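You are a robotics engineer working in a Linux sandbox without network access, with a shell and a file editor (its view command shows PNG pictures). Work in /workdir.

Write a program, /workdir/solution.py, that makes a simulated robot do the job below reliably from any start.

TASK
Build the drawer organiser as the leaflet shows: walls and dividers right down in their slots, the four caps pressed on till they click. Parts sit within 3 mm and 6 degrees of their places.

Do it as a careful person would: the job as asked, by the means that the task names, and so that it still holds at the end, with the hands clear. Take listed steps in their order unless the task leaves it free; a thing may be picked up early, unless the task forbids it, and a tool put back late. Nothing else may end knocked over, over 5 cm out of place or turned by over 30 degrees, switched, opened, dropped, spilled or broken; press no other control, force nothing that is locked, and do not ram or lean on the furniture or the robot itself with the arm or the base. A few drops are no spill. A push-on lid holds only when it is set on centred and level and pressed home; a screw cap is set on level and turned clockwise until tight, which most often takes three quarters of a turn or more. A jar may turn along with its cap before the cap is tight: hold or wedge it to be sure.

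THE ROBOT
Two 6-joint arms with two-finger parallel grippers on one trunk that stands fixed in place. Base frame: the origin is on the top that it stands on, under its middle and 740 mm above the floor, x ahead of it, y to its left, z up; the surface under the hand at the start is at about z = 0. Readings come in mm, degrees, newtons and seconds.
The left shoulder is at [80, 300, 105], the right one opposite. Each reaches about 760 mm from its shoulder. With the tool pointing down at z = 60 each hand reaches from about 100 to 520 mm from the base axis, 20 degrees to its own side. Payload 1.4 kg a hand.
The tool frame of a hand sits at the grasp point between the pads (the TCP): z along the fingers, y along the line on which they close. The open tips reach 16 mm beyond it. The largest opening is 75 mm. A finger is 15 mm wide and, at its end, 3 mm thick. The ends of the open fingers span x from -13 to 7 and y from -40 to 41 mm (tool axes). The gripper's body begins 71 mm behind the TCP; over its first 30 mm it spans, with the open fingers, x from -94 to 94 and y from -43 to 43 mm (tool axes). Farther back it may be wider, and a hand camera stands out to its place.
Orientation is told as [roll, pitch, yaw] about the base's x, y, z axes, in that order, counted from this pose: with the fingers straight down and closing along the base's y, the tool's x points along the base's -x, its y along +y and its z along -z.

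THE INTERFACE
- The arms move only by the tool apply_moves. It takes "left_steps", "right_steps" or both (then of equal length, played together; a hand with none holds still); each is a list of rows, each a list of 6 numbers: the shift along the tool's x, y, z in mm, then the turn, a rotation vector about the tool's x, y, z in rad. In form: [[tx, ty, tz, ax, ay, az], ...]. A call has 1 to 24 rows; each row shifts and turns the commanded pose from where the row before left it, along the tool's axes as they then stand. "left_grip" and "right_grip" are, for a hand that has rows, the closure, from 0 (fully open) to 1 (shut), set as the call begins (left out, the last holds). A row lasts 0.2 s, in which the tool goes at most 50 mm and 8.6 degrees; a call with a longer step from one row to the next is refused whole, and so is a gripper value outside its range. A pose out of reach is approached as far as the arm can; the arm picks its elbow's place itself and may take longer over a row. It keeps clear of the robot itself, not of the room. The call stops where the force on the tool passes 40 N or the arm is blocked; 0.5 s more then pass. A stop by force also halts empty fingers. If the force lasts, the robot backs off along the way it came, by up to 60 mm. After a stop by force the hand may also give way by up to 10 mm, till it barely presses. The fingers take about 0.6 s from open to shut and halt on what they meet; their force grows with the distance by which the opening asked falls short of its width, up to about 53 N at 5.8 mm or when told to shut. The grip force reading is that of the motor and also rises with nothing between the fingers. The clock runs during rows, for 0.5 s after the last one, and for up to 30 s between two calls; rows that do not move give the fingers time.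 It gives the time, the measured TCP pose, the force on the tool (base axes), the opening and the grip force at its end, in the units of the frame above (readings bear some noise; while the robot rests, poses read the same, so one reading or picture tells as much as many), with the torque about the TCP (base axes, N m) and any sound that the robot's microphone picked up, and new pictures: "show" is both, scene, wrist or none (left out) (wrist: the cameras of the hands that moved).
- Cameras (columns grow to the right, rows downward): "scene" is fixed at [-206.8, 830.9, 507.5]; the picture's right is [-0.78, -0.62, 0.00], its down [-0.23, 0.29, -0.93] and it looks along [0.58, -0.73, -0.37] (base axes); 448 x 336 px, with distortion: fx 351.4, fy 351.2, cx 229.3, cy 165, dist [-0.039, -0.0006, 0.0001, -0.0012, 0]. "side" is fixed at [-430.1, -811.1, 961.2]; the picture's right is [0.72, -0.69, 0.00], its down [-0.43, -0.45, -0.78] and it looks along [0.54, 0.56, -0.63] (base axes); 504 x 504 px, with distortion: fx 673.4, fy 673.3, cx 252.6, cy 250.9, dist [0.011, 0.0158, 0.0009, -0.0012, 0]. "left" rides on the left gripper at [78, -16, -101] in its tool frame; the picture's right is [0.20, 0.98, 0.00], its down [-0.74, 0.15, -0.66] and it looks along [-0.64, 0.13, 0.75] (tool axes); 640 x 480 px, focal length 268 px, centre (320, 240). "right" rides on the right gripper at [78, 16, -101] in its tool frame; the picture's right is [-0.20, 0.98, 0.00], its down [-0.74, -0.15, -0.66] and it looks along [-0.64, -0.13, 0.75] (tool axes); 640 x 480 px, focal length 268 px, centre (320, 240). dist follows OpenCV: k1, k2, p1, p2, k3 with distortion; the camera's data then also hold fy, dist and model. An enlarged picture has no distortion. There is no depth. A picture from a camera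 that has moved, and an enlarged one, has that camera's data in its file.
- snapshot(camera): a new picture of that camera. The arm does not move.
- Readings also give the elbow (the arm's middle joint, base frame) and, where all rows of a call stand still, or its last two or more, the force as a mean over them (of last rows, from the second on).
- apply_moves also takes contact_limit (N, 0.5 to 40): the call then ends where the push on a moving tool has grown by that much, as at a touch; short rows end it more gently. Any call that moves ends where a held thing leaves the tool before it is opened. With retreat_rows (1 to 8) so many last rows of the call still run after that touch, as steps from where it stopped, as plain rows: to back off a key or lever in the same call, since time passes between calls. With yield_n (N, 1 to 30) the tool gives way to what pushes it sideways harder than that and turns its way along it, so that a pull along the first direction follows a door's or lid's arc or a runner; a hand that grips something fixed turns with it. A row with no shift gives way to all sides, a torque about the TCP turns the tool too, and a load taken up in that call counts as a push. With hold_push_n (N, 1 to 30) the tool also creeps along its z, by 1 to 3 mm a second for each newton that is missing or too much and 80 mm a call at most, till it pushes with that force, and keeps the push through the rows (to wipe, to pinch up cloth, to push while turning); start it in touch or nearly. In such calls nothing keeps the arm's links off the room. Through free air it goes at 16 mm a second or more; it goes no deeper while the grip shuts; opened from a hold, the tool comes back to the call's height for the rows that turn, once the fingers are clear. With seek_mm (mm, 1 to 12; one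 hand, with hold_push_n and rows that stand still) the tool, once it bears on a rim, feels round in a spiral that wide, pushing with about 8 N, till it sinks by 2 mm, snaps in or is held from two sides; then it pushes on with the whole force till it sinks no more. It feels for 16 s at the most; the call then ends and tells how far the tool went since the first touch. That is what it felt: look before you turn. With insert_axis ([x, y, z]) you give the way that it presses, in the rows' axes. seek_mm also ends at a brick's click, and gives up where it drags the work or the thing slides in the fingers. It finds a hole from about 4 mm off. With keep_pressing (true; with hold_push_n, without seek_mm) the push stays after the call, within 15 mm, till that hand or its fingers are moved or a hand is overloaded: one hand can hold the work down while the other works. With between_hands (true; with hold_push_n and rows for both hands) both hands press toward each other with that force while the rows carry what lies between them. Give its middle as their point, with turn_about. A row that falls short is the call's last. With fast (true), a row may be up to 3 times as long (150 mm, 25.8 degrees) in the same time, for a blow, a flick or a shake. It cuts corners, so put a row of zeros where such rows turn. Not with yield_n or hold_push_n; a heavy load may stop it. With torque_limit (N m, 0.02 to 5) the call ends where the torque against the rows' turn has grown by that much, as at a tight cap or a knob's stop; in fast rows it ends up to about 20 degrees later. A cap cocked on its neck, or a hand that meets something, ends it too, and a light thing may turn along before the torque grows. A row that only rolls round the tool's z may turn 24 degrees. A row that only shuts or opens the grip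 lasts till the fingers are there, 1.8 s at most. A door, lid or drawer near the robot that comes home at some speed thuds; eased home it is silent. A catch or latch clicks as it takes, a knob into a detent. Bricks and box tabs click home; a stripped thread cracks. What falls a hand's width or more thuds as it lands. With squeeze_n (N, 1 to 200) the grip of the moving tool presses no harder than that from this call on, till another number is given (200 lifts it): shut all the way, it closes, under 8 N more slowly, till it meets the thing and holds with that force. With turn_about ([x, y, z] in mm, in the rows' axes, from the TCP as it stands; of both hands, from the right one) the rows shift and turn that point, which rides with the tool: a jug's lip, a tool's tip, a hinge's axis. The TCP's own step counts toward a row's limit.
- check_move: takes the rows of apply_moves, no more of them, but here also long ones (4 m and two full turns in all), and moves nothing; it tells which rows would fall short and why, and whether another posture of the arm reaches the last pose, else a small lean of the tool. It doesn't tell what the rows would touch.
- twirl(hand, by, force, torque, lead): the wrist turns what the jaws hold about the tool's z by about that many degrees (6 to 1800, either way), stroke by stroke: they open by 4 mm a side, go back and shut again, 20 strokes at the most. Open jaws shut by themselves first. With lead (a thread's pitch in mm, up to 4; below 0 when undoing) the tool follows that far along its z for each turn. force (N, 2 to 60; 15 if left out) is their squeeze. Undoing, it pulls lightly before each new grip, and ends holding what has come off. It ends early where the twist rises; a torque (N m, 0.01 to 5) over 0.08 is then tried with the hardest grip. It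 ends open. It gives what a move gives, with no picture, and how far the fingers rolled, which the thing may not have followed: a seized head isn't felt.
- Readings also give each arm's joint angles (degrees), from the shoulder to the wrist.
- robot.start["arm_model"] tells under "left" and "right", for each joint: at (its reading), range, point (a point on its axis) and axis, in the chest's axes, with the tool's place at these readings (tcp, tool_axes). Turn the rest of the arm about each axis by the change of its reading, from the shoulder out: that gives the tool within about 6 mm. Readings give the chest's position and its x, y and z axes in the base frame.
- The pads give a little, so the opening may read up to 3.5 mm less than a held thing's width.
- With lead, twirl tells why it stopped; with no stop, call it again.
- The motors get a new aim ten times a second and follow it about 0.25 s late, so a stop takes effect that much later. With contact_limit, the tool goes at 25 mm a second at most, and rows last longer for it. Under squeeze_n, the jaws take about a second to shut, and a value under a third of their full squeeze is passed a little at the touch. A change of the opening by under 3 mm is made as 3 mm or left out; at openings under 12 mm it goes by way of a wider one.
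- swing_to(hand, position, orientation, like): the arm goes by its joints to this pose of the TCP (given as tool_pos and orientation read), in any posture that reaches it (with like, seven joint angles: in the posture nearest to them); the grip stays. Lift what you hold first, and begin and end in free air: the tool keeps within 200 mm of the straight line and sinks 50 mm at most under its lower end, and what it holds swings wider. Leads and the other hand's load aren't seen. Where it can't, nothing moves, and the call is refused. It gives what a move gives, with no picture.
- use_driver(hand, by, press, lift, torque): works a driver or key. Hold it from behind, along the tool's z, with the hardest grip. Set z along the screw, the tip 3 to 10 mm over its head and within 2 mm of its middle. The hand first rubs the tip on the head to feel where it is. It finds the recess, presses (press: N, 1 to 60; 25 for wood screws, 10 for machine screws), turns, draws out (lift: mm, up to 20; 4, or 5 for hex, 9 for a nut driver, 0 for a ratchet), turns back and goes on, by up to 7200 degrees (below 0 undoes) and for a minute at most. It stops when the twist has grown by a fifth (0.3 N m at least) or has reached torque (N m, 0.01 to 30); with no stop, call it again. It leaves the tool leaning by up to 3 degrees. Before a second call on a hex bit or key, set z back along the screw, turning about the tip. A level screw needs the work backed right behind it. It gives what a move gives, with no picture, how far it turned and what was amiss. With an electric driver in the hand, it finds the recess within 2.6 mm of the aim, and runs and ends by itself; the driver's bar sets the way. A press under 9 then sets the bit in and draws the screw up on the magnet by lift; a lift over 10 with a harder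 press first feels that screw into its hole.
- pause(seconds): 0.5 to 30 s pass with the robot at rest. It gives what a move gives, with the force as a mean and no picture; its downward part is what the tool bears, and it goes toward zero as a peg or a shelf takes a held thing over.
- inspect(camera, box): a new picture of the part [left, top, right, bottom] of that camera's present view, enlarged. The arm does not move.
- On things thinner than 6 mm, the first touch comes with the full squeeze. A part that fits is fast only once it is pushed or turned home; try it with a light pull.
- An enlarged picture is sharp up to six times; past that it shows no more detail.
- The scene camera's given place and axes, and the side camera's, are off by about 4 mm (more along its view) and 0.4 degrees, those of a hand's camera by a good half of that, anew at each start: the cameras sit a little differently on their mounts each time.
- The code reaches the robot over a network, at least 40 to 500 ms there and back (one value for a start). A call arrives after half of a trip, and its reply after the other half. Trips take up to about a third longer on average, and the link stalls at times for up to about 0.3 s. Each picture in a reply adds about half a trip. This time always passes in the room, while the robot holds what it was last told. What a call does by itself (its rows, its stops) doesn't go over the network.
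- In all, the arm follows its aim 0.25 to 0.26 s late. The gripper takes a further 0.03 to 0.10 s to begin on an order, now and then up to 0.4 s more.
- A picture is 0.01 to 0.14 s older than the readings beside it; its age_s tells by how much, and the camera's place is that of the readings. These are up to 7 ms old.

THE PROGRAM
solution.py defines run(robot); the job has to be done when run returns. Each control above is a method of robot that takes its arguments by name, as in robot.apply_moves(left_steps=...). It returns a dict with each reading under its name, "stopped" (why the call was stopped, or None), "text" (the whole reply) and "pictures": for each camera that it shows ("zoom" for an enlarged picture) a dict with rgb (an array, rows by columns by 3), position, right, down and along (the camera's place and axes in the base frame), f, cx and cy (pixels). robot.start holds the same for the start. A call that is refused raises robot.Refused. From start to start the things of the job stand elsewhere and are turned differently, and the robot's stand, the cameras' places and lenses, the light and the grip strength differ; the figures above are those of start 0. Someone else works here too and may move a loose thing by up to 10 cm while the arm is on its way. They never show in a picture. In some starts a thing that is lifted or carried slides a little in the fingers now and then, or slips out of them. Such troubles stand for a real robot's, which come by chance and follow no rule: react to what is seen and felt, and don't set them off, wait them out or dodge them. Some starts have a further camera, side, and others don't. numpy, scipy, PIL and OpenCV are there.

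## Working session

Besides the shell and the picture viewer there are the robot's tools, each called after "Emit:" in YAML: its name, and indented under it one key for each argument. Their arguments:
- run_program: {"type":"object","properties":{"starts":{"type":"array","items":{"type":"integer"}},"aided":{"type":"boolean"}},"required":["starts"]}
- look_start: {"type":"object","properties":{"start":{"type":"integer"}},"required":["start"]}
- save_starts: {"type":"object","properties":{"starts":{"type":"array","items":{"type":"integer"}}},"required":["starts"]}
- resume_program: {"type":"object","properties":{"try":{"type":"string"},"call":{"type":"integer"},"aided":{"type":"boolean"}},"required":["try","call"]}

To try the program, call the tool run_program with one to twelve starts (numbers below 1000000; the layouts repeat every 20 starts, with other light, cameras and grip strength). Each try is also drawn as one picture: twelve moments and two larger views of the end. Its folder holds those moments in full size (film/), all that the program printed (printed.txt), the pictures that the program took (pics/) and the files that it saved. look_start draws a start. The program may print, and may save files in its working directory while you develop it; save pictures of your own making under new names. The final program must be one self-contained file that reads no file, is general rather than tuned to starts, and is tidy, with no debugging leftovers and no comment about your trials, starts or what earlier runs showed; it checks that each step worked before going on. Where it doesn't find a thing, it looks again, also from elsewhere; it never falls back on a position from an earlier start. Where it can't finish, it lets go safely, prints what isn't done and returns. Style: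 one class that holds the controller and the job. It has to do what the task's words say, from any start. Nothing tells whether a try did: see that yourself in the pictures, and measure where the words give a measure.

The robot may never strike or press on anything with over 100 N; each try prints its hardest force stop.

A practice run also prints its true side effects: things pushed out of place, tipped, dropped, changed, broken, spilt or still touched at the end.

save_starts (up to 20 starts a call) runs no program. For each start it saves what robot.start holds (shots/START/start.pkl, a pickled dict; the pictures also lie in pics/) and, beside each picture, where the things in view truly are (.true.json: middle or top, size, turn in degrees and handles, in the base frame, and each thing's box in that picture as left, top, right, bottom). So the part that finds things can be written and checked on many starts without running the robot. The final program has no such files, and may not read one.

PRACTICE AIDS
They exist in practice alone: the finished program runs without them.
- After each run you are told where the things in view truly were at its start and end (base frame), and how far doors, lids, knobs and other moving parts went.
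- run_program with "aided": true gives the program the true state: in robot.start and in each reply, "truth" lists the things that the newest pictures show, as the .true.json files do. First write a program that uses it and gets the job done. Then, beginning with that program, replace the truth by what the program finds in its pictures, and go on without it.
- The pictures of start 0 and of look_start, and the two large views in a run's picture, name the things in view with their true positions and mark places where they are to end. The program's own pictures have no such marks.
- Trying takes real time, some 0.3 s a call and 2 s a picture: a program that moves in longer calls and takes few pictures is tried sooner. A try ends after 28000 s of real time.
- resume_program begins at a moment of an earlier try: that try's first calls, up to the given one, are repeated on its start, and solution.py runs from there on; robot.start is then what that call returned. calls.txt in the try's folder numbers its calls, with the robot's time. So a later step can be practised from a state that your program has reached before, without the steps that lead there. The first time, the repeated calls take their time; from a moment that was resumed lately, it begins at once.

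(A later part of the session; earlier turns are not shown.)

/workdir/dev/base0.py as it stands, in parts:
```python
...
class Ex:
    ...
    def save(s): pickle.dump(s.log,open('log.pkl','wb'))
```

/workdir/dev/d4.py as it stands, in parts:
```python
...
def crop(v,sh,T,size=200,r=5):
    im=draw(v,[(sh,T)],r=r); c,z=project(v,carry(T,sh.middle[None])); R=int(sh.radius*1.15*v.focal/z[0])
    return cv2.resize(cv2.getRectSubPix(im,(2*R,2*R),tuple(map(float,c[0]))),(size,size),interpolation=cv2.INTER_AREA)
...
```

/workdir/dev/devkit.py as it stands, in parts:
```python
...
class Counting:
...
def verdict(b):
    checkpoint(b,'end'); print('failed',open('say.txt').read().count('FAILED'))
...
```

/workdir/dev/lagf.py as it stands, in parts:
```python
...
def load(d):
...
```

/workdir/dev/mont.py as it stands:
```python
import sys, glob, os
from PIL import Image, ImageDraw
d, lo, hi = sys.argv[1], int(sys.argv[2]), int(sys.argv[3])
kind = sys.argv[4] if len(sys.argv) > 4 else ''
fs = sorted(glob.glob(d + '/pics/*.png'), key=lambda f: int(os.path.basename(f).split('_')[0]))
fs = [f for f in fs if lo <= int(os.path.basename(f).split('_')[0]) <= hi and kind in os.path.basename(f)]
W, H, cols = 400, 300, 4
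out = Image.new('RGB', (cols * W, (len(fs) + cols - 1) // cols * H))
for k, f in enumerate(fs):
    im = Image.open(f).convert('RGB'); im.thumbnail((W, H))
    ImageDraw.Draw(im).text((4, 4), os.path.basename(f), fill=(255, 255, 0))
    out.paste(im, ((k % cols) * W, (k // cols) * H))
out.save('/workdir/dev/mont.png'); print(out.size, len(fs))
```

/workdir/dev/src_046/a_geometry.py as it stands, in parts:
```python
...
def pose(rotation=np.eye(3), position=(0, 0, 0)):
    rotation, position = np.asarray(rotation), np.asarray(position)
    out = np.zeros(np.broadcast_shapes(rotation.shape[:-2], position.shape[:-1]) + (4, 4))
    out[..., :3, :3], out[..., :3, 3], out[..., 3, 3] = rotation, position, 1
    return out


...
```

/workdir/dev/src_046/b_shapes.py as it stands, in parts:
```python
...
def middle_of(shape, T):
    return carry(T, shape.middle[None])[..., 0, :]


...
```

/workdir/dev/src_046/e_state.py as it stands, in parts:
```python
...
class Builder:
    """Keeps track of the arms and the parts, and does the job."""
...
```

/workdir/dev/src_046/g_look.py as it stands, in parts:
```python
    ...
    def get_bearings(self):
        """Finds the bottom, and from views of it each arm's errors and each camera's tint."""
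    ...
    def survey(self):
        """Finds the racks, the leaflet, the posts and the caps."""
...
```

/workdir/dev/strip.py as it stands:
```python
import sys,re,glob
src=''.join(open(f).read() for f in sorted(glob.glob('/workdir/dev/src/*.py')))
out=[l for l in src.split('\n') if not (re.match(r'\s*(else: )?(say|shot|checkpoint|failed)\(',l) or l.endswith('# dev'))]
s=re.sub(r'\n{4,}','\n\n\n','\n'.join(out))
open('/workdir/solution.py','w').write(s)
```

```bash
cd /workdir/runs/049_start290; ls pics | grep png | sort -n | head -110 | tr '\n' ' '; python3 - <<'EOF'
import glob, json, os, numpy as np
from PIL import Image, ImageDraw
P = np.array([382, 235, 17.])
fs = sorted(glob.glob('pics/*.json'), key=lambda f: int(os.path.basename(f).split('_')[0]))
print(open(fs[5]).read()[:600])
crops = []
for f in fs:
    n = int(os.path.basename(f).split('_')[0])
    if n > 1100: continue
    d = json.load(open(f))
    if 'position' not in d: continue
    v = P - d['position']; z = v @ d['along']
    if z < 50 or z > 330: continue
    u = d['cx'] + d['f'] * (v @ d['right']) / z; w = d['cy'] + d['f'] * (v @ d['down']) / z
    im = Image.open(f[:-5] + '.png').convert('RGB')
    if not (30 < u < im.width - 30 and 30 < w < im.height - 30): continue
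    r = d['f'] * 40 / z
    c = im.crop((u - r, w - r, u + r, w + r)).resize((200, 200), Image.LANCZOS)
    ImageDraw.Draw(c).text((2, 2), os.path.basename(f)[:-5], fill=(255, 0, 0)); crops.append(c)
out = Image.new('RGB', (1600, 200 * ((len(crops) + 7) // 8)))
for k, c in enumerate(crops): out.paste(c, (k % 8 * 200, k // 8 * 200))
out.save('/workdir/dev/mont.png'); print(len(crops))
EOF
```

```text
000_left.png 000_right.png 000_scene.png 000_side.png 008_left.png 012_left.png 016_left.png 020_left.png 023_left.png 028_left.png 033_left.png 038_left.png 043_left.png 048_left.png 052_left.png 058_left.png 066_right.png 070_right.png 074_right.png 077_right.png 081_right.png 086_right.png 091_right.png 096_right.png 101_right.png 106_right.png 111_right.png 118_left.png 121_left.png 126_left.png 129_left.png 132_left.png 139_right.png 142_right.png 147_right.png 150_right.png 153_right.png 159_zoom.png 164_zoom.png 167_zoom.png 170_zoom.png 175_zoom.png 178_zoom.png 181_zoom.png 185_zoom.png 188_zoom.png 191_zoom.png 194_zoom.png 198_zoom.png 202_zoom.png 205_zoom.png 210_zoom.png 213_zoom.png 216_zoom.png 221_zoom.png 224_zoom.png 227_zoom.png 231_zoom.png 235_zoom.png 239_zoom.png 242_zoom.png 245_zoom.png 248_zoom.png 252_zoom.png 255_zoom.png 258_zoom.png 263_zoom.png 266_zoom.png 269_zoom.png 272_zoom.png 280_zoom.png 296_zoom.png 297_zoom.png 311_zoom.png 327_right.png 328_left.png 329_zoom.png 330_zoom.png 348_zoom.png 363_left.png 364_right.png 365_zoom.png 366_zoom.png 382_zoom.png 393_zoom.png 394_zoom.png 408_zoom.png 421_left.png 422_right.png 423_zoom.png 424_zoom.png 440_zoom.png 447_zoom.png 450_zoom.png 451_zoom.png 456_zoom.png 457_zoom.png 539_left.png 540_right.png 541_zoom.png 542_zoom.png 556_left.png 563_right.png 569_left.png 570_zoom.png 576_right.png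 577_zoom.png 580_zoom.png 589_right.png 590_zoom.png {"position": [255.0, -47.8, 363.9], "right": [-0.9529, 0.2851, -0.1045], "down": [0.2493, 0.9311, 0.2661], "along": [0.1732, 0.2275, -0.9582], "f": 268.0, "cx": 320.0, "cy": 240.0, "age_s": 0.024}
37
```

View /workdir/dev/mont.png

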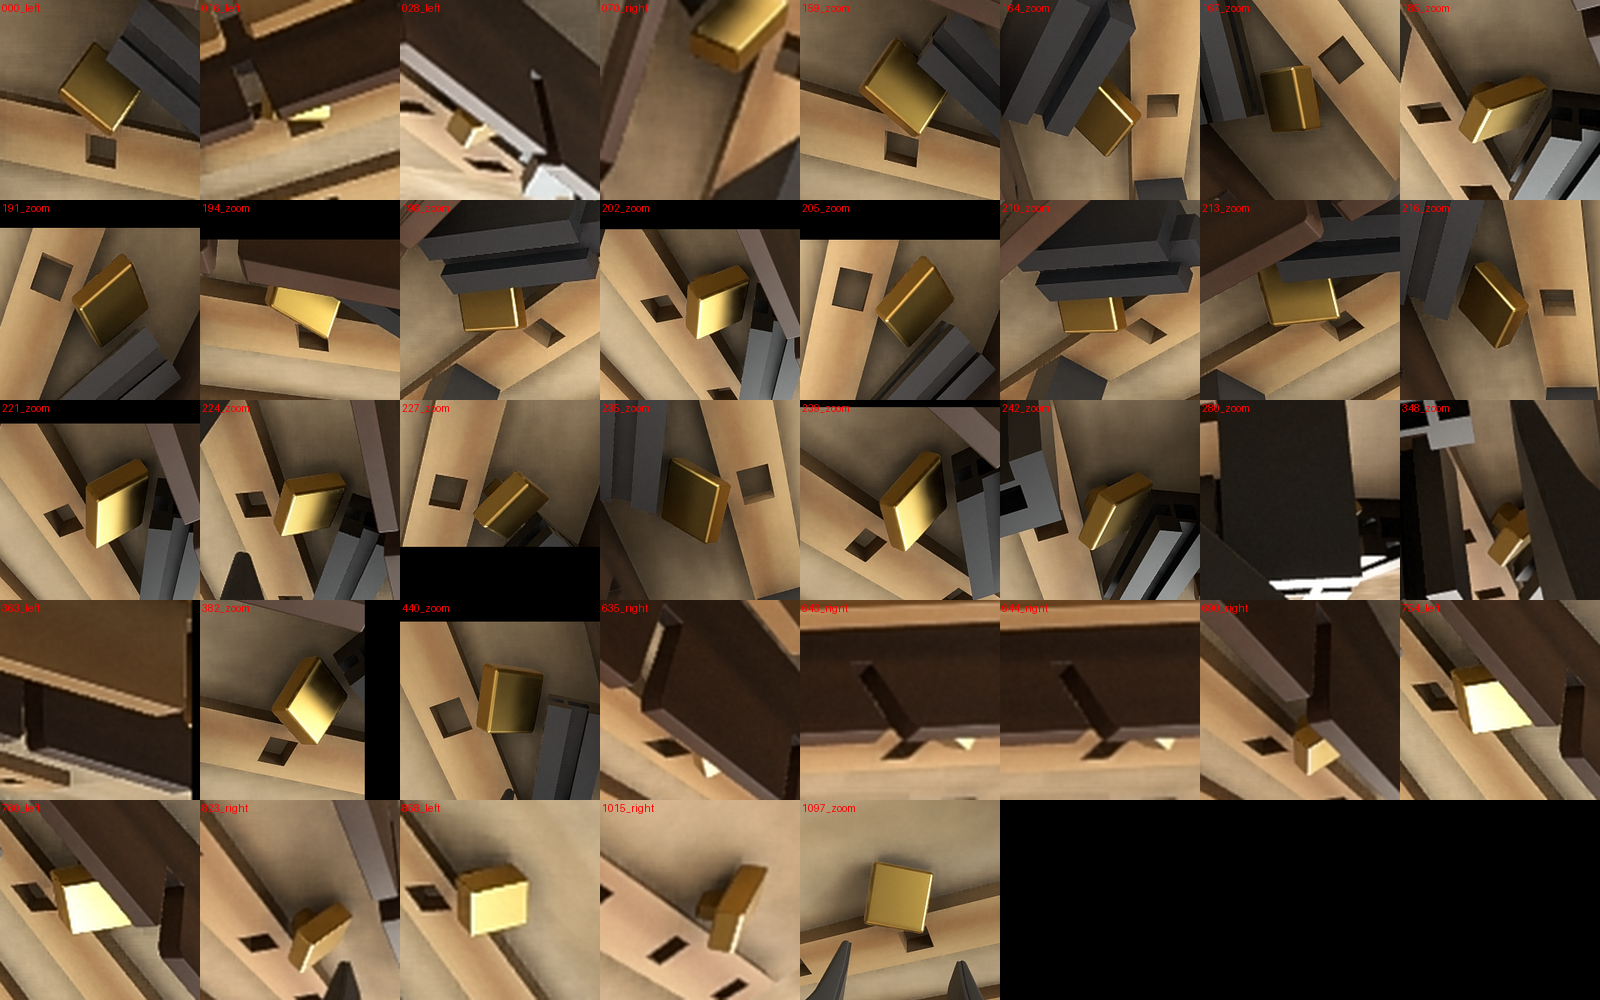

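```bash
cd /workdir/runs/049_start290; python3 /workdir/dev/mont.py . 1421 1533; cd /workdir/dev; cat main.py | head -120; ls; sed -n 205,243p src/c_vision.py; sed -n 50,68p src/b_shapes.py; sed -n 66,120p src/c_z_find.py
```

```text
(1600, 1800) 22
def run(robot):
    b=Builder(Counting(robot))
    b.random=np.random.default_rng(int(os.getcwd().split('start')[-1]))
    try: b.run()
    finally: verdict(b)
base0.py
build.sh
cal1.pkl
cal1.py
cal2.py
cal3.pkl
cal3.py
cal4.py
ck.py
d4.py
d5.py
dbg.py
devkit.py
drops.py
ed.py
end_048.png
endviews.py
endviews2.py
ev.py
ev2.py
ev3.py
ev4.py
ex1.py
ex1run.py
ex2run.py
ex3.py
ex4.py
ex5.py
ex6.py
ex7.py
final_039.py
final_048.py
fl.sh
ins.py
kin.py
lagf.py
last.py
lim.py
lint.py
m.png
m2.png
main.py
mkres.sh
mock.py
mockall.sh
mon.sh
mont.png
mont.py
mont_a.png
off.py
pk.py
plot.py
q.py
res.py
rs.sh
src
src_036
src_037
src_038
src_041
src_043
src_046
strip.py
summ.py
sy.py
t.py
t2.py
t3.py
top.py
vis.py
def chroma(view):
    """Log brightness, blueness and greenness."""
    red, green, blue = np.moveaxis(np.log(view.image + 8), 2, 0)
    return np.dstack([green, blue - red, 2 * green - red - blue])


def table_colours(view):
    ground = on_level(view, np.dstack(np.meshgrid(range(0, 640, 4), range(0, 480, 4))), 0)
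    return chroma(view)[::4, ::4][(view.free[::4, ::4] > 0)
                                  & (np.abs(ground[..., :2] - [350, 0]) < [250, 500]).all(-1)]


def goldness(view):
    _, blue, green = np.moveaxis(chroma(view) - view.tint, 2, 0)
    gold = np.float32(np.clip((green - blue / 2 - .15) / .45, 0, 1))
    return cv2.morphologyEx(gold, cv2.MORPH_CLOSE, cv2.getStructuringElement(cv2.MORPH_ELLIPSE, (7, 7)))


def showing(view, kind):
    """The view in which this kind is matched: caps are glossy, so only their colour is used."""
    if kind != "cap":
        return view
    if view.gold is None:
        view.gold = Record(**{**vars(view), "image": np.dstack([100 + 20 * goldness(view)] * 3),
                              "distances": None})
    view.gold.pose = view.pose
    return view.gold


def cover(views, layers, points, poses):
    """For each pose, the mean of the views' layers where the points fall."""
    points = carry(np.float32(poses), np.float32(points))
    return np.mean([look_up(view, layer, points).mean(-1) for view, layer in zip(views, layers)], 0)


def soften(view, mask, blur):
    """The mask as a smooth layer that is undecided where the view shows nothing."""
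    return cv2.GaussianBlur(np.float32(np.where(view.free, mask, .5)), (0, 0), blur)

    return make_shape(edges, [[(-12, -12, 0), (12, -g, 55)], [(-12, -12, 0), (-g, 12, 55)],
                              [(g, g, 0), (12, 12, 55)], [(-6, -6, -7.5), (6, 6, 55)],
                              [(-4.5, -4.5, -9), (4.5, 4.5, 0)]], 2.5,
                      [[(-12, -12, 0), (12, 12, 55)], [(-6, -6, -9), (6, 6, 0)]])


def cap_shape(ridges, r=1.4, tip=3.1, taper=1.5):
    edges = loft(square(4, 4, 0), square(4, 4, taper - 8), square(tip, tip, -8))
    normals = [np.zeros(3)] * len(edges)
    core = np.array(loft(square(12 - r, 12 - r, r), square(12 - r, 12 - r, 9 - r)))
    for angle, (a, b) in product(np.radians([9, 33, 57, 81] + [45] * ridges), core):
        first, second = (np.sign(a - [0, 0, 4.5]) * np.eye(3))[a == b]
        normals.append(np.cos(angle) * first + np.sin(angle) * second)
        edges.append((a + (r - .15) * normals[-1], b + (r - .15) * normals[-1]))
    return make_shape(edges, [[(-11.4, -11.4, .6), (11.4, 11.4, 8.4)], [(-4, -4, taper - 8), (4, 4, 1)],
                              [(-tip, -tip, -8), (tip, tip, 0)]], 3,
                      [[(-12, -12, 0), (12, 12, 9)], [(-4, -4, -8), (4, 4, 0)]], normals, 12 * ridges)




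def own_colour(view, kind):
    """Where the view shows this kind's colour."""
    if kind not in SMALL:
        return panel_colour(view)
    if kind == "cap":
        return goldness(view) > .6
    bright, blue, _ = np.moveaxis(chroma(view) - view.tint, 2, 0)
    return (bright < -.4) & (blue - .4 * bright > .36) & (blue > -.12)


def find_spots(views, kind, room):
    """Where the views agree on this kind's colour outside the room's solids; best first."""
    heights = (8, 16, 26, 38, 50) if kind == "post" else (5, 12, 18, 24)
    grid = np.float32(np.stack(np.meshgrid(*(np.arange(*ends, 5) for ends in TABLE.T), heights), -1))
    points = grid.reshape(-1, 3)
    votes, voters = np.zeros((2, len(points)))
    for view in views:
        layer = cv2.blur(np.float32(own_colour(view, kind)), (5, 5))
        free = look_up(view, view.free, points)
        votes, voters = votes + free * look_up(view, layer, points), voters + free
    index = np.flatnonzero((votes > 1.2) & (votes > .3 * voters))
    index = index[gaps_at(room, points[index]) > 0]
    points, voters = points[index], voters[index]
    for view in views:
        voters -= hidden(room, view.pose[None, :3, 3], points) * look_up(view, view.free, points)
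    share = np.minimum(votes[index], voters) / (voters + .5)
    spots = []
    while len(points) and len(spots) < 12:
        near = norm(points[:, None] - points) < 12 if len(points) < 3000 else np.eye(len(points), dtype=bool)
        best = (near @ (share ** 4)).argmax()
        if share[near[best]].max() < .5:
            break
        spots.append(np.average(points[near[best]], 0, share[near[best]] ** 4))
        keep = norm(points - spots[-1]) > (30 if kind == "post" else 20)
        points, share = points[keep], share[keep]
    return spots


def likeness(views, kind, room):
    """A score for poses of a post or cap outside the room's solids, from its edges and its colour."""
    shape, shown = OUTLINES[kind], [showing(view, kind) for view in views]
    layers = [soften(view, own_colour(view, kind), view.focal / 150) for view in views]
    low, high = shape.solids[0]
    body = np.array(list(product(*np.linspace(low + 1.5, high - 1.5, 3).T)) + [(0, 0, -5)] * 3)
    core = np.append((low + high) / 2, 0)[None]

    def score(poses, slack):
        sunk = (np.maximum(-3 - carry(poses, body)[..., 2].min(1), 0)
                - 8 * clearance(room, poses, core, False, 0))
        return (support(shown, shape, poses, slack) / (1 + sunk / 5)
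                * np.maximum(cover(views, layers, body, poses) - .3, .01))
    return score
```

View /workdir/dev/mont.png

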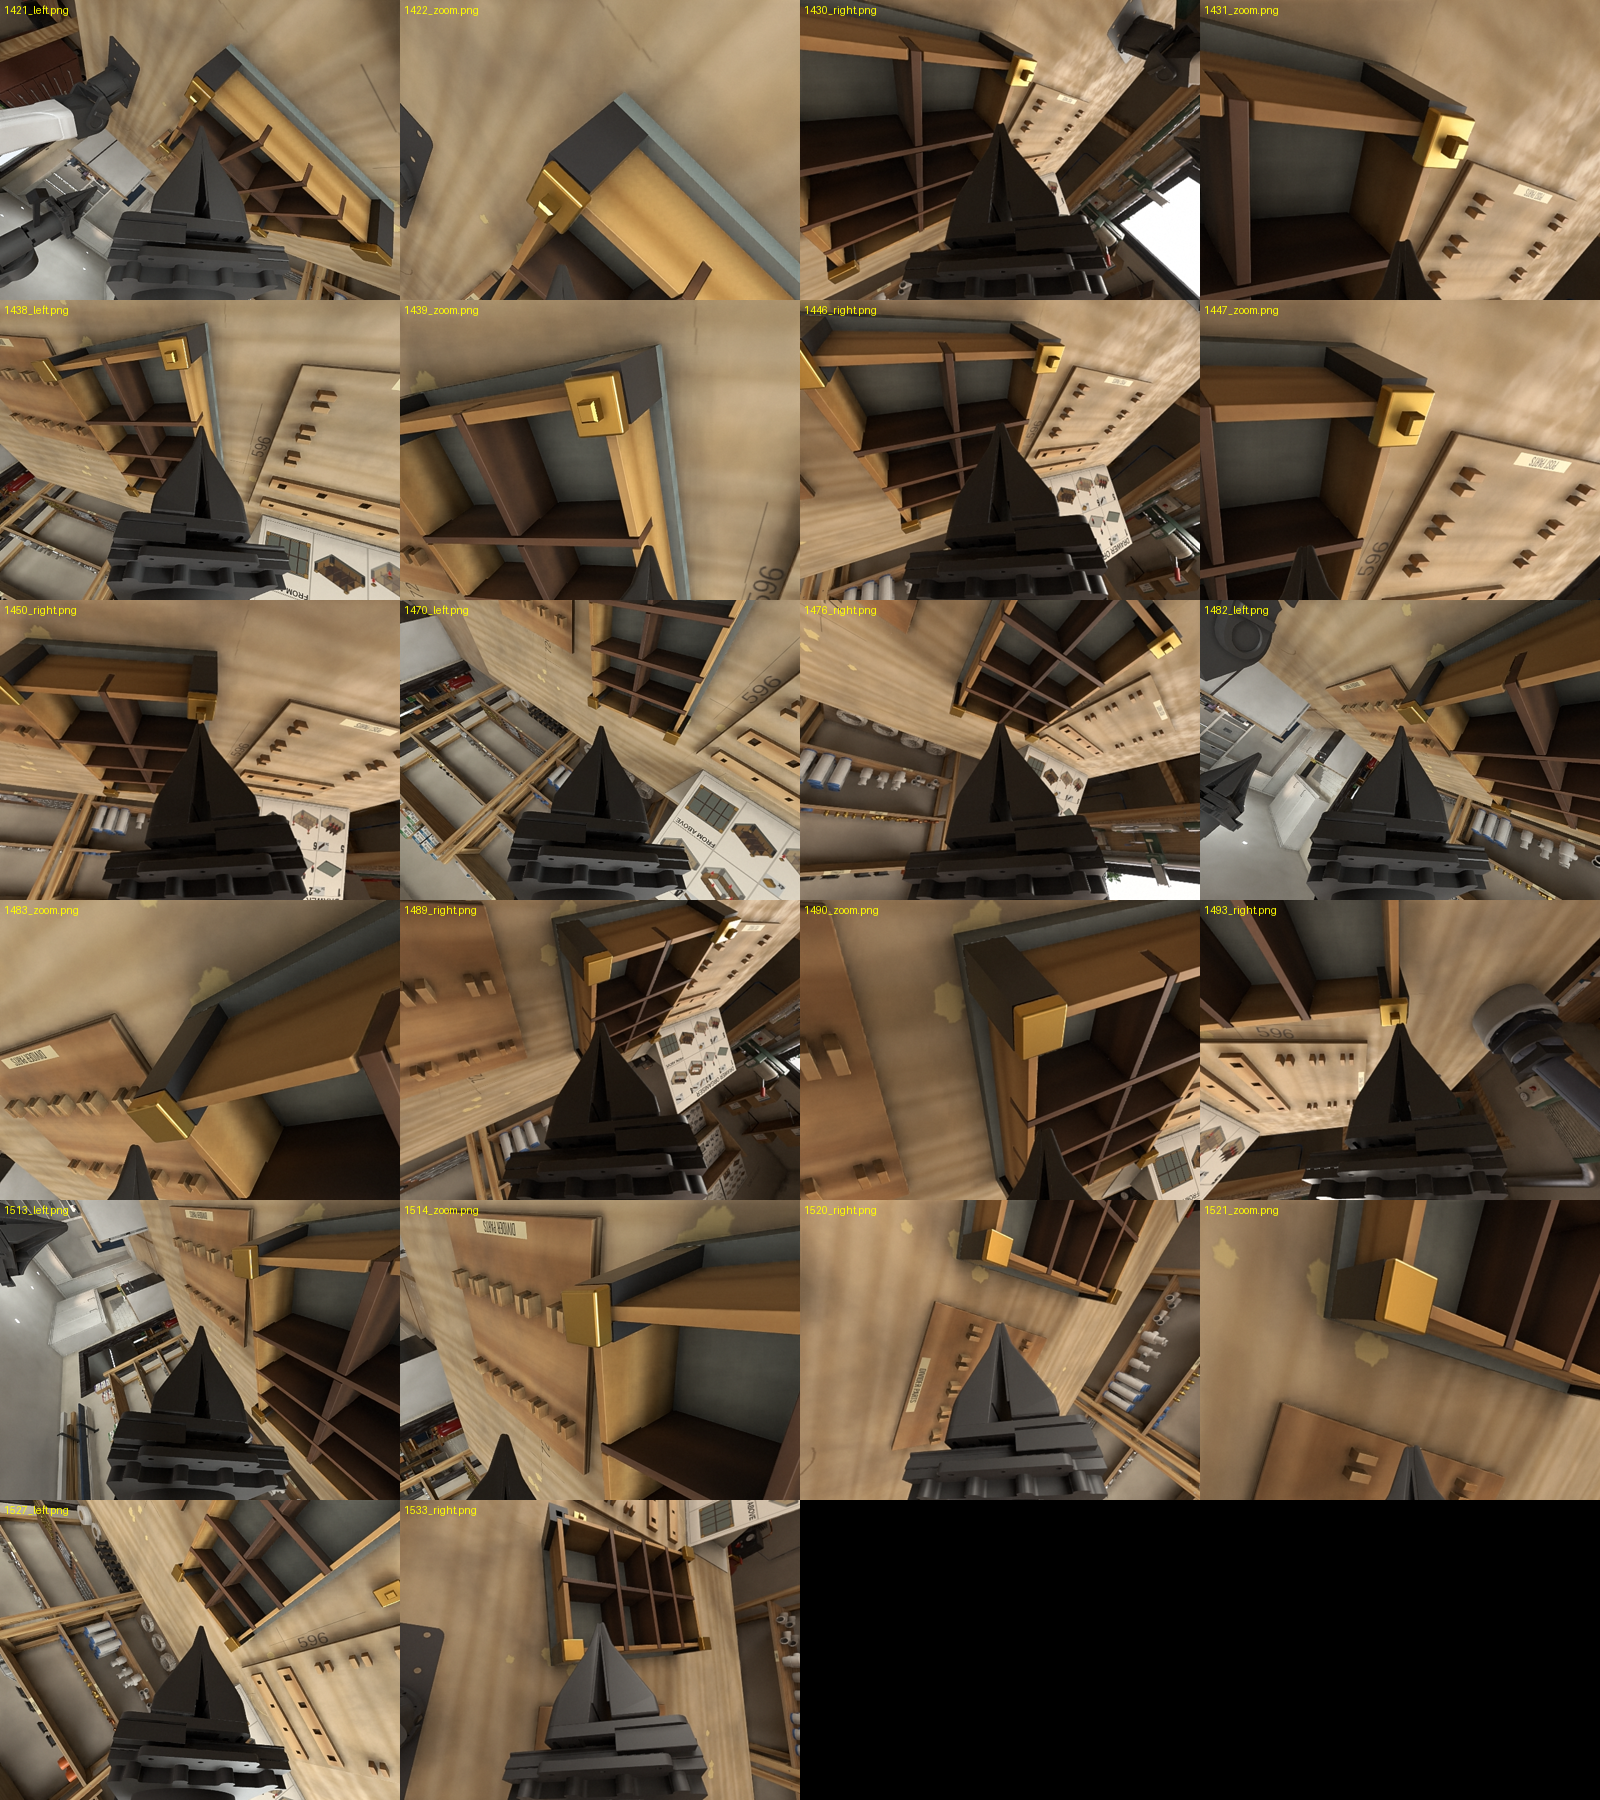

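```bash
cd /workdir/dev; cat devkit.py; cat build.sh; cat ed.py; ls /workdir/runs | sed 's/_start.*//' | uniq -c | tail -16 | tr '\n' ' '; ls /workdir/runs/047_start251 | head -20; ls /workdir/runs/047_start251 | wc -l; df -h /workdir | tail -1; sed -n 1,40p ev4.py
```

```text
# ======================================= dev only
import pickle, time, os, resource
np.set_printoptions(precision=2,suppress=True,linewidth=190); cv2.setNumThreads(1)
class Counting:
    def __init__(s,r): s.r=r; s.n=0; s.start=r.start; s.Refused=r.Refused; s.truth=r.start.get('truth'); s.log=[]
    def __getattr__(s,name):
        def f(**k):
            s.n+=1; r=getattr(s.r,name)(**k); s.truth=r.get('truth') or s.truth
            if name=='check_move':
                open('log.txt','a').write('%d check %s\n'%(s.n,r['text'][:150])); return r
            with open('log.txt','a') as o:
                hs=[h for h in SIDE if h+'_steps' in k]
                o.write('%d %s '%(s.n,name)+' '.join('%s rows %d pos %s F %s M %s w %s J %s'%(h,len(k[h+'_steps']),r[h+'_tool_pos'],r[h+'_force'],r[h+'_moment'],r[h+'_grip_width'],r[h+'_joint angles']) for h in hs)+' '+' / '.join(l for l in r['text'].split('\n') if not l.startswith(('left_','right_','chest','time','truth')))[:300]+'\n')
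            if r.get('stopped'): say('[%d] STOP'%s.n,r['stopped'])
            for l in r['text'].split('\n'):
                if 'sound' in l or 'hear' in l: say('[%d]'%s.n,l)
            return r
        return f
def canvas(v,k=1,g=.7): return cv2.resize(np.uint8(255*np.clip(v.image[...,::-1]/255.,0,1)**g),None,fx=k,fy=k,interpolation=cv2.INTER_CUBIC)
def overlay(v,pieces,col=(0,255,0),r=5):
    img=canvas(v)
    for i,(sh,T) in enumerate(pieces):
        ix=visible_edges(v,sh,T,pieces[:i]+pieces[i+1:])
        for u in project(v,carry(T,sh.points[ix]))[0]: cv2.circle(img,tuple(np.int32(u*8)),r,col,-1,cv2.LINE_AA,3)
    return img
def deg(x): return np.r_[x[:3],x[3:]/RAD]
T0=time.time(); CKS=set()
def clock(): return 't%.0f cpu%.0f mb%d'%((time.time()-T0)/60,time.process_time(),resource.getrusage(resource.RUSAGE_SELF).ru_maxrss/1024)
def say(*a):
    with open('say.txt','a') as o: print(*[np.round(x,1).ravel() if isinstance(x,np.ndarray) else '%.2f'%x if isinstance(x,float) else x for x in a],file=o)
MAXCALLS=1900
def checkpoint(b,name):
    if b.robot.n>MAXCALLS and name!='end': raise RuntimeError('too many calls (dev)')
    if name in CKS: return
    CKS.add(name); pickle.dump(({k:v for k,v in b.__dict__.items() if k not in('robot','reply')},b.robot.n),open(f'ck_{name}.pkl','wb')); say('checkpoint',name,b.robot.n,clock())
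def restore(b,path):
    d,n=pickle.load(open(path,'rb')); b.__dict__.update(d); b.robot.n=n
def verdict(b):
    checkpoint(b,'end'); print('failed',open('say.txt').read().count('FAILED'))
def pack(v):
    d={k:x for k,x in vars(v).items() if k not in('image','distances','gold','free','between')}
    d.update({k:cv2.imencode('.png',np.uint8(np.clip(getattr(v,k)+.5*(k=='image'),0,255)))[1] for k in('image','free','between')}); return d
def shot(b,vs,pieces,tag,prior=None,others=()):
    cv2.imwrite('o%04d_%s.jpg'%(b.robot.n,tag),np.hstack([overlay(v,pieces) for v in vs[-4:]]))
    kind=[k for k in SHAPES if SHAPES[k].radius==pieces[0][0].radius]
    if prior is not None: pickle.dump(dict(views=[pack(v) for v in vs],kind=kind[0],prior=prior,fit=pieces[0][1],others=[(s.boxes,s.solids,T) for s,T in others],truth=b.robot.truth,bottom=b.bottom(),tools={h:b.tool(h) for h in SIDE}),open('v%04d_%s.pkl'%(b.robot.n,tag),'wb'))
_send=Builder.send
def send(s,hand,*a,**k):
    ok=_send(s,hand,*a,**k); arm=s.arms[hand]
    with open('lag.txt','a') as o: print(s.robot.n,hand,*np.round(arm.joints,2),*np.round(solve_joints(hand,arm.command)-arm.joints,2),file=o)
    return ok
Builder.send=send
FAILS=[0]; MAXFAIL=9
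def failed(b,done):
    if done: return
    say('FAILED',b.robot.n); FAILS[0]+=1
    if FAILS[0]>=MAXFAIL: raise RuntimeError('too many failures (dev)')
def resume(robot,path):
    b=Builder(Counting(robot)); restore(b,path)
    for p in b.parts: p.shape=SHAPES[p.kind]; p.__dict__.update({**vars(make_part(p.kind,p.pose)),**vars(p)})
    b.racks=[(RACKS[i][0],T) for i,(_,T) in enumerate(b.racks)]; b.assembly=joined([(SHAPES['bottom'],EYE)]+[(p.shape,p.place) for p in b.parts if p.state=='placed'])
    Builder.get_bearings=Builder.survey=Builder.choose_direction=lambda s:0
    return b
#!/bin/bash
# build.sh [extra files appended after devkit]; without arguments: the final program
cd /workdir/dev
if [ $# = 0 ]; then python3 strip.py; else cat src/*.py devkit.py "$@" > ../solution.py; fi
python3 -m py_compile ../solution.py && wc -l ../solution.py
# tiny patch helper: rep(file, old, new)
def rep(f,old,new,n=1):
    p='/workdir/dev/src/'+f+'.py' if '.' not in f else '/workdir/dev/'+f
    s=open(p).read(); assert s.count(old)>=1,(f,old[:70]); assert n==0 or s.count(old)==n,(f,s.count(old),old[:70]); open(p,'w').write(s.replace(old,new))
def cut(f,a,b,new):
    p='/workdir/dev/src/'+f+'.py'; s=open(p).read(); assert s.count(a)==1,(f,a); i=s.index(a); j=s.index(b,i+1) if b else len(s); open(p,'w').write(s[:i]+new+s[j:])
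      1 034       6 035       8 036      10 037      10 038      10 039      10 040      10 041       3 042      10 043       1 044       1 045      10 046      10 047      10 048      10 049 calls.txt
ck_capcap.pkl
ck_crosider.pkl
ck_end.pkl
ck_longider.pkl
ck_longwall.pkl
ck_postpost.pkl
film
film.png
lag.txt
log.txt
o0135_examine.jpg
o0145_examine.jpg
o0155_examine.jpg
o0164_examine.jpg
o0174_examine.jpg
o0183_examine.jpg
o0193_examine.jpg
o0203_examine.jpg
o0213_examine.jpg
191
/dev/vda        252G   16G   66G  20% /
exec(open('ev2.py').read().split("if __name__")[0])
H=('fing','rail','motor','cam','wrist')
def feats(e):
    h=e['hand']; j=mine(h,e['J'][h]); B=bodies(h,j,e['W'][h]); f=links(h,j)
    trunk=make_room([(block_shape([(-60,-60,0),(90,60,130)],[(-60,-40,0),(50,40,400)]),EYE)])
    return [gap(B[a],B['base'])-42 for a in H]+[min(gap(B[a],B['upper']) for a in H[:4])-42,gap(B['wrist'],B['upper'])-84,norm(f[4][:2,3]-f[0][:2,3]),
      min(clearance(trunk,EYE[None],B[a],False,200)[0] for a in H[:4])]
seen=set(); X=[]; R=[]
for e in ok:
    h=e['hand']; j=mine(h,e['J'][h]); key=(h,)+tuple(np.round(j/2))
    if key in seen or (j[2]<118 and abs(j[0])<60): continue
    seen.add(key); X.append(feats(e)); R.append(e)
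X=np.array(X); print(len(X)); print('base: fing rail motor cam wrist | upper: hand wrist | radius | trunk')
for q in (0,.1,1,3,10): print(q,np.percentile(X,q,axis=0).round())
for e in ev:
    if 'body' in e['text'] or 'posture' in e['text']: print(e['run'][-3:],e['n'],np.round(feats(e)),mine(e['hand'],e['J'][e['hand']]),e['pos'],e['text'][60:130])
for i in np.argsort(X[:,:4].min(1))[:8]: print('ok',R[i]['run'][-3:],R[i]['n'],X[i].round(),mine(R[i]['hand'],R[i]['J'][R[i]['hand']]))
```

```bash
cd /workdir/dev; sed -n 1,68p src/c_vision.py; sed -n 122,203p src/c_vision.py; sed -n 1,28p src/g_look.py; sed -n 62,111p src/g_look.py
```

```text
# ---------------------------------------------------------------------------------------------
# Matching shapes to pictures

FINGER_HULL = np.array([(x, thickness * outer, z) for outer in (0, 1) for x, z, thickness in (
    (5.5, 16, 3), (-7, 16, 3), (6.5, -10, 8), (-31, -10, 8), (-45, -25, 13), (6.5, -52, 24),
    (-70, -52, 24), (6.5, -68, 27))])


def make_view(picture, camera, hand, opening, tint=None):
    """A hand camera's picture. free masks the gripper out; between does so for what it holds.
    tint is the table's chroma in this camera."""
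    image = cv2.GaussianBlur(np.float32(picture["rgb"]), (0, 0), .8)
    view = Record(image=image, focal=picture["f"], pose=CAMERA[hand], hand=hand, tint=tint,
                  distances=None, gold=None,
                  centre=np.array([picture["cx"], picture["cy"]]) - .5,
                  free=np.zeros(image.shape[:2], np.uint8))
    zoom = view.focal / 268
    view.free[2:-2, 2:-2] = 1
    near, far = (project(view, (FINGER_HULL + [0, opening / 2, 0]) * [1, side * SIDE[hand], 1])[0]
                 for side in (-1, 1))
    body = np.array(square(225, 100, 0, 0, 200))[:, :2] * zoom + view.centre
    for outline in (body, near, far):
        view.between = view.free.copy()
        hull = cv2.convexHull(np.int32(outline))
        cv2.fillPoly(view.free, [hull], 0)
        cv2.polylines(view.free, [hull], True, 0, int(4 + 6 * zoom))
    view.pose = camera
    return view


def mask_out(view, spheres, limit):
    """Masks the spheres that are nearer than limit."""
    pixels, depths = project(view, spheres[:, :3])
    for pixel, depth, radius in zip(pixels, depths, spheres[:, 3]):
        if 1.5 * radius < depth < limit and norm(pixel - view.centre) < 3 * view.focal:
            for mask in (view.free, view.between):
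                cv2.circle(mask, np.int32(pixel).tolist(), int((radius + 1) * view.focal / depth), 0, -1)


def of_held(view):
    return Record(**{**vars(view), "free": view.between, "distances": None, "gold": None})


def project(view, points):
    local = (points - view.pose[:3, 3]) @ view.pose[:3, :3]
    depth = np.maximum(local[..., 2], 1)
    return local[..., :2] / depth[..., None] * view.focal + view.centre, depth


def on_level(view, pixels, z):
    """Where the rays through these pixels meet the level z."""
    flat = (np.asarray(pixels, float) - view.centre) / view.focal
    rays = np.concatenate([flat, np.ones_like(flat[..., :1])], -1) @ view.pose[:3, :3].T
    return view.pose[:3, 3] + rays * (z - view.pose[2, 3]) / np.minimum(rays[..., 2:], -1e-3)


def pixel_index(view, columns, rows):
    height, width = view.free.shape
    return (np.clip(rows + .5, 0, height - 1).astype(np.int32) * width
            + np.clip(columns + .5, 0, width - 1).astype(np.int32))


def look_up(view, layer, points):
    pixels = project(view, points)[0]
    return layer.ravel()[pixel_index(view, pixels[..., 0], pixels[..., 1])]


    return poses[order], scores[order]


def visible_edges(view, shape, T, others=()):
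    """Indices of the shape's edge points that the view shows."""
    points = carry(T, shape.points)
    index = np.flatnonzero(look_up(view, view.free, points))
    eye = view.pose[None, :3, 3]
    index = index[in_sight(shape, index, carry(inverse(T), eye))]
    for other, where in others:
        back = inverse(where)
        index = index[~blocked(carry(back, eye), carry(back, points[index]), other.boxes)]
    return index


def edge_offsets(view, pixels, normals, reach):
    """Looks along each normal for edges; returns their offsets and how clear they are."""
    steps = np.arange(-reach - 2, reach + 3)
    along = np.c_[normals[:, 1], -normals[:, 0]][:, None, None] * np.arange(-2, 3)[:, None]
    grid = np.float32(pixels[:, None, None] + steps[:, None, None] * normals[:, None, None] + along)
    patch = cv2.remap(view.image, grid.reshape(len(pixels), -1, 2), None, cv2.INTER_LINEAR,
                      borderMode=cv2.BORDER_REPLICATE).reshape(len(pixels), -1, 5, 3)
    profile = patch.mean(2)
    slope = norm(profile[:, 2:] - profile[:, :-2]) / 2
    before, here, after = slope[:, :-2], slope[:, 1:-1], slope[:, 2:]
    peak = np.clip((before - after) / (2 * np.minimum(before - 2 * here + after, -1e-6)), -.5, .5)
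    slant = norm(patch[:, 2:-2, 4] - patch[:, 2:-2, 0]) / 4
    contrast = np.maximum(here - 1.5 * slant, 0) / (profile[:, 2:-2].mean(2) + 30)
    clear = contrast ** 2 / (contrast ** 2 + .02 ** 2)
    return steps[2:-2] + peak, np.where((here > before) & (here >= after), clear, 0)


def refine(views, shape, T, spread, others=(), reaches=(6, 4, 3, 2, 2)):
    """Fits the pose to the edges; spread's columns are the expected twists about its middle."""
    start, middle = T, middle_of(shape, T)
    state = np.zeros(spread.shape[1])
    shown = [(view, visible_edges(view, shape, T, others)) for view in views]
    for reach in reaches:
        information, pull, hits, count = np.zeros((6, 6)), np.zeros(6), 0, 0
        for view, index in shown:
            if len(index) < 3:
                continue
            points = carry(T, shape.points[index])
            pixels, depth = project(view, points)
            along = project(view, points + .1 * shape.directions[index] @ T[:3, :3].T)[0] - pixels
            normals = np.c_[-along[:, 1], along[:, 0]] / (norm(along)[:, None] + 1e-9)
            offsets, weights = edge_offsets(view, pixels, normals, reach)
            near = 1 / (1 + (offsets / (.35 * reach)) ** 2)
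            best = np.arange(len(index)), (weights * near).argmax(1)
            offsets, weights, near = offsets[best], weights[best], near[best]
            planes = np.c_[normals * view.focal, -(normals * (pixels - view.centre)).sum(1)]
            rows = planes @ view.pose[:3, :3].T / depth[:, None]
            rows = np.c_[rows, np.cross(points - middle - spread[:3] @ state, rows)]
            # The points of one edge share an error of about 0.1 mm.
            trust, owners = weights * near ** 2, shape.owners[index]
            trust /= 1 + np.bincount(owners, trust)[owners] * (.1 * view.focal / depth) ** 2
            information += rows.T @ (rows * trust[:, None])
            pull += rows.T @ (trust * offsets)
            hits += (weights * (np.abs(offsets) < 1.2)).sum()
            count += len(index)
        state += np.linalg.solve(spread.T @ information @ spread + np.eye(len(state)),
                                 spread.T @ pull - state)
        T = twist(spread @ state, middle) @ start
    return Record(pose=T, quality=hits / max(count, 1), count=count, information=information)


def locate(views, shape, T, spread, others=()):
    """Like refine, after a search over all of the spread."""
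    middle = middle_of(shape, T)
    size = norm(norm(spread[:3])) + .6 * shape.radius * norm(norm(spread[3:]))
    steps = np.random.default_rng(0).normal(size=(int(np.clip(300 * size, 300, 4000)), spread.shape[1]))
    poses, _ = climb(lambda poses, slack: support(views, shape, poses, slack),
                     twist(steps @ spread.T, middle) @ T, shape.middle, spread / 2, size / 4,
                     rounds=5 if size < 6 else 8)
    fits = [refine(views, shape, start, spread, others) for start in (T, poses[0])]
    return max(fits, key=lambda fit: fit.quality)


def doubts(x, y, z, roll, pitch, yaw, frame=EYE):
    """A spread from the doubts, in mm and degrees, along and about the axes of frame."""
    return block_diag(frame[:3, :3], frame[:3, :3] * RAD) * [x, y, z, roll, pitch, yaw]


    # -----------------------------------------------------------------------------------------
    # Looking

    def camera(self, hand):
        return self.tool(hand) @ self.mount(hand)

    def view(self, hand, points=None):
        """A picture from this hand, enlarged round the points if they fill little of it."""
        camera = self.camera(hand)
        half = 320
        if points is not None:
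            pixels, depth = project(Record(pose=camera, focal=268, centre=np.array([320, 240])), points)
            sharpest = max(56, 19000 / depth.min())
            low, high = np.clip([pixels.min(0), pixels.max(0)], 0, [640, 480])
            half = 4 * int(np.ceil(max(sharpest, *((high - low) / [2, 1.5] + 8)) / 4))
        if half < 260:
            size = np.array([half, half * 3 // 4])
            middle = np.clip(np.int32((low + high) / 2), size, [640, 480] - size)
            box = np.r_[middle - size, middle + size].tolist()
            picture = self.robot.inspect(camera=hand, box=box)["pictures"]["zoom"]
        else:
            picture = self.robot.snapshot(camera=hand)["pictures"][hand]
        view = make_view(picture, camera, hand, self.arms[hand].opening, self.arms[hand].tint)
        arms = np.vstack([self.body(hand)[:14], self.body(OTHER[hand], True)])
        mask_out(view, arms, np.inf if points is None else depth.max() - 14)
        return view

        return any(self.travel(hand, joints[index], 0) for index in np.argsort(cost)[:3])

    def witness(self, hand):
        """Takes the other hand to where it sees the held part across this hand's line of sight."""
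        part, tool = self.arms[hand].part, self.tool(hand)
        feet = FEET[part.kind]
        spots = carry(tool @ part.hold, np.vstack([feet, feet + [0, 0, 5], part.shape.middle]))
        joints, ways, cost = self.outlooks(OTHER[hand], spots, (40, 80), (160, 520))
        sight = self.camera(hand)[:3, 3] - spots.mean(0)
        cost = (cost + norm(ways) / 200 + 6 * (ways @ sight / norm(sight) / norm(ways)) ** 2
                - 1.5 * np.abs(ways @ tool[:3, 1]) / norm(ways))
        say("witness", np.sort(cost)[:1], ways[np.argsort(cost)[:1]])
        return any(cost[index] < 50 and self.travel(OTHER[hand], joints[index], 0)
                   for index in np.argsort(cost)[:3])

    def near(self, point, distance):
        return [part for part in self.parts if part.state == "loose"
                and norm(middle_of(part.shape, part.pose) - point) < distance]

    def look_at(self, target, radius, earlier=(), count=3):
        """Close views of a ball round target from several sides."""
        views = []
        for hand in sorted(SIDE, key=lambda hand: -target[1] * SIDE[hand]) * 2:
            while (len(views) < count and not self.arms[hand].part
                   and self.go_to_see(hand, target, [*earlier, *views], 1, 130 + radius)):
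                views.append(self.view(hand, target + radius * COMPASS))
        return views

    def blockers(self, part=None):
        """The (shape, pose) pairs that can hide a part."""
        return [(self.assembly, self.bottom()), *self.racks,
                *((other.shape, other.pose) for other in self.parts
                  if other.state == "loose" and other is not part)]

    def follow_bottom(self, hand, just_seen=False):
        """Calibrates by a new view from this hand, looking wider and wider for a bottom that was
        moved; returns the view, or None."""
        before, view = self.doubt.copy(), self.view(hand)
        for distance, degrees in ((0, 0) if just_seen else (1, .4), (5, 2), (20, 6), (50, 15)):
            self.unsettle(distance, degrees)
            start = self.state[-3:].copy()  # dev
            if self.calibrate([view]):
                say("plate", hand, distance, self.state[-3:] - start)
                shot(self, [view], [(self.assembly, self.bottom())] + self.in_hands(), "plate")
                return view
            self.doubt = before.copy()
        say("NO PLATE", hand)
        shot(self, [view], [(self.assembly, self.bottom())] + self.in_hands(), "noplate")
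        return None
```

```bash
cd /workdir/dev; cat off.py | head -40; cat > capset.py <<'EOF'
import glob, pickle, os, sys
os.environ['OMP_NUM_THREADS']='1'; os.environ['OPENBLAS_NUM_THREADS']='1'
exec(''.join(open(f).read() for f in sorted(glob.glob('/workdir/dev/src/*.py'))))
cv2.setNumThreads(1)
np.set_printoptions(precision=2,suppress=True,linewidth=190)
def say(*a): pass
def unpack(d):
    v=Record(**d); v.distances=v.gold=None
    v.image=np.float32(cv2.imdecode(d['image'],-1)); v.free=cv2.imdecode(d['free'],-1); v.between=cv2.imdecode(d['between'],-1)
    return v
def load(f):
    d=pickle.load(open(f,'rb')); d['views']=[unpack(v) for v in d['views']]
    d['others']=[(Record(boxes=b,solids=s),T) for b,s,T in d['others']]; return d
if __name__=='__main__':
    out=[]
    for f in sorted(glob.glob('/workdir/runs/0[34]*/v*_*.pkl')):
        if not f.endswith(('examine.pkl','hold.pkl','sight.pkl')) or f.split('/')[3][:3]<'036': continue
        try: d=pickle.load(open(f,'rb'))
        except Exception as e: continue
        if d['kind']=='cap': out.append((f,len(d['views']),d['fit']))
    pickle.dump(out,open('capidx.pkl','wb'))
    import collections; print(collections.Counter((f.split('_')[-1],n) for f,n,_ in out))
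EOF
time python3 capset.py
```

```text
from dbg import *
def replay(s,verbose=False):
    log,pics=survey(s); st=pickle.load(open(f'/workdir/shots/{s%20}/start.pkl','rb'))
    b=Builder(Record(start=st)); found=False; out=[]; n=0
    for p in pics:
        h=p['cam']
        for name,k,r in log[n:p['n']]:
            for hh in SIDE:
                if hh+'_tool_pos' in r: b.note_joints(hh,solve_joints(hh,tool_reading(r,hh)))
        n=p['n']; v=make_view(p['pic'],b.tool(h)@b.mount(h),h,75); v.joints=b.arms[h].joints; v.play=b.arms[h].play; v.truth=p['read']['truth']; out.append(v)
        if v.focal>270: continue
        if not found:
            if len(out)<2: continue
            T=b.spot_bottom(v)
            if T is None: print('no plate'); continue
            b.place_bottom(h,T); found=True
        T0=v.pose; t=time.time(); fit,ok=b.calibrate([v]); v.fit=fit; v.plate=b.bottom()
        d=untwist(v.pose@inverse(T0),T0[:3,3]); d[3:]/=RAD; v.d=d
        if verbose: print(h,ok,'q %.2f n %d strain %.1f t %.1f'%(fit.quality,fit.count,fit.strain,time.time()-t),d,b.state[-3:])
    return b,out,st
KIND={'long organiser wall':'long wall','short organiser wall':'short wall','corner post':'post','post cap':'cap','organiser bottom':'bottom'}
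def truth_parts(b,truth):
    out=[]
    for t in truth:
        k=KIND.get(t['name'],t['name'])
        if k in SHAPES: out.append((k,shift(*t['centre'])@turn('z',t['yaw'])@shift(*-SHAPES[k].middle),t))
    B=[T for k,T,t in out if k=='bottom'][0]; B=min((B,B@turn('z',180)),key=lambda T:angle_between(T,b.bottom())); G=b.bottom()@inverse(B)
    return [(k,G@T,t) for k,T,t in out]
def loaded(s):
    f=f'/tmp/loaded{s}.pkl'
    if os.path.exists(f):
        state,doubt,poses=pickle.load(open(f,'rb')); log,pics=survey(s); st=pickle.load(open(f'/workdir/shots/{s%20}/start.pkl','rb'))
        b=Builder(Record(start=st)); b.state=state; b.doubt=doubt; out=[make_view(p['pic'],T,p['cam'],75) for p,T in zip(pics,poses)]
    else:
        b,out,st=replay(s); b.state[18:24]=0; b.state[54:60]=0
        for v in out: b.arms[v.hand].play=v.play; v.pose=b.tool(v.hand,v.joints)@b.mount(v.hand)
        pickle.dump((b.state,b.doubt,[v.pose for v in out]),open(f,'wb'))
    import json
    return b,out,truth_parts(b,json.load(open(f'/workdir/shots/{s%20}/pics/000_scene.true.json'))['things'])
if __name__=='__main__':
Counter({('examine.pkl', 3): 503, ('hold.pkl', 2): 345, ('sight.pkl', 1): 296, ('hold.pkl', 1): 40, ('sight.pkl', 2): 28})
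real	0m8.368s
user	0m0.983s
sys	0m1.222s
```

```bash
cd /workdir/dev; grep -n "default_rng" src/*.py; cat > surv.py <<'EOF'
def run(robot):
    b=Builder(Counting(robot))
    b.get_bearings(); b.survey()
    for p in b.parts:
        if p.kind=='cap': say('CAP',p.state,p.sure,middle_of(p.shape,p.pose),p.pose[:3,2])
    verdict(b)
EOF
./build.sh surv.py
```

```text
src/b_shapes.py:151:        pick = np.random.default_rng(0).permutation(len(shape.points))[:440 if shape.normals.any() else 240]
src/c_vision.py:111:    random = np.random.default_rng(0)
src/c_vision.py:192:    steps = np.random.default_rng(0).normal(size=(int(np.clip(300 * size, 300, 4000)), spread.shape[1]))
src/e_state.py:15:        self.random = np.random.default_rng(0)
2549 ../solution.py
```

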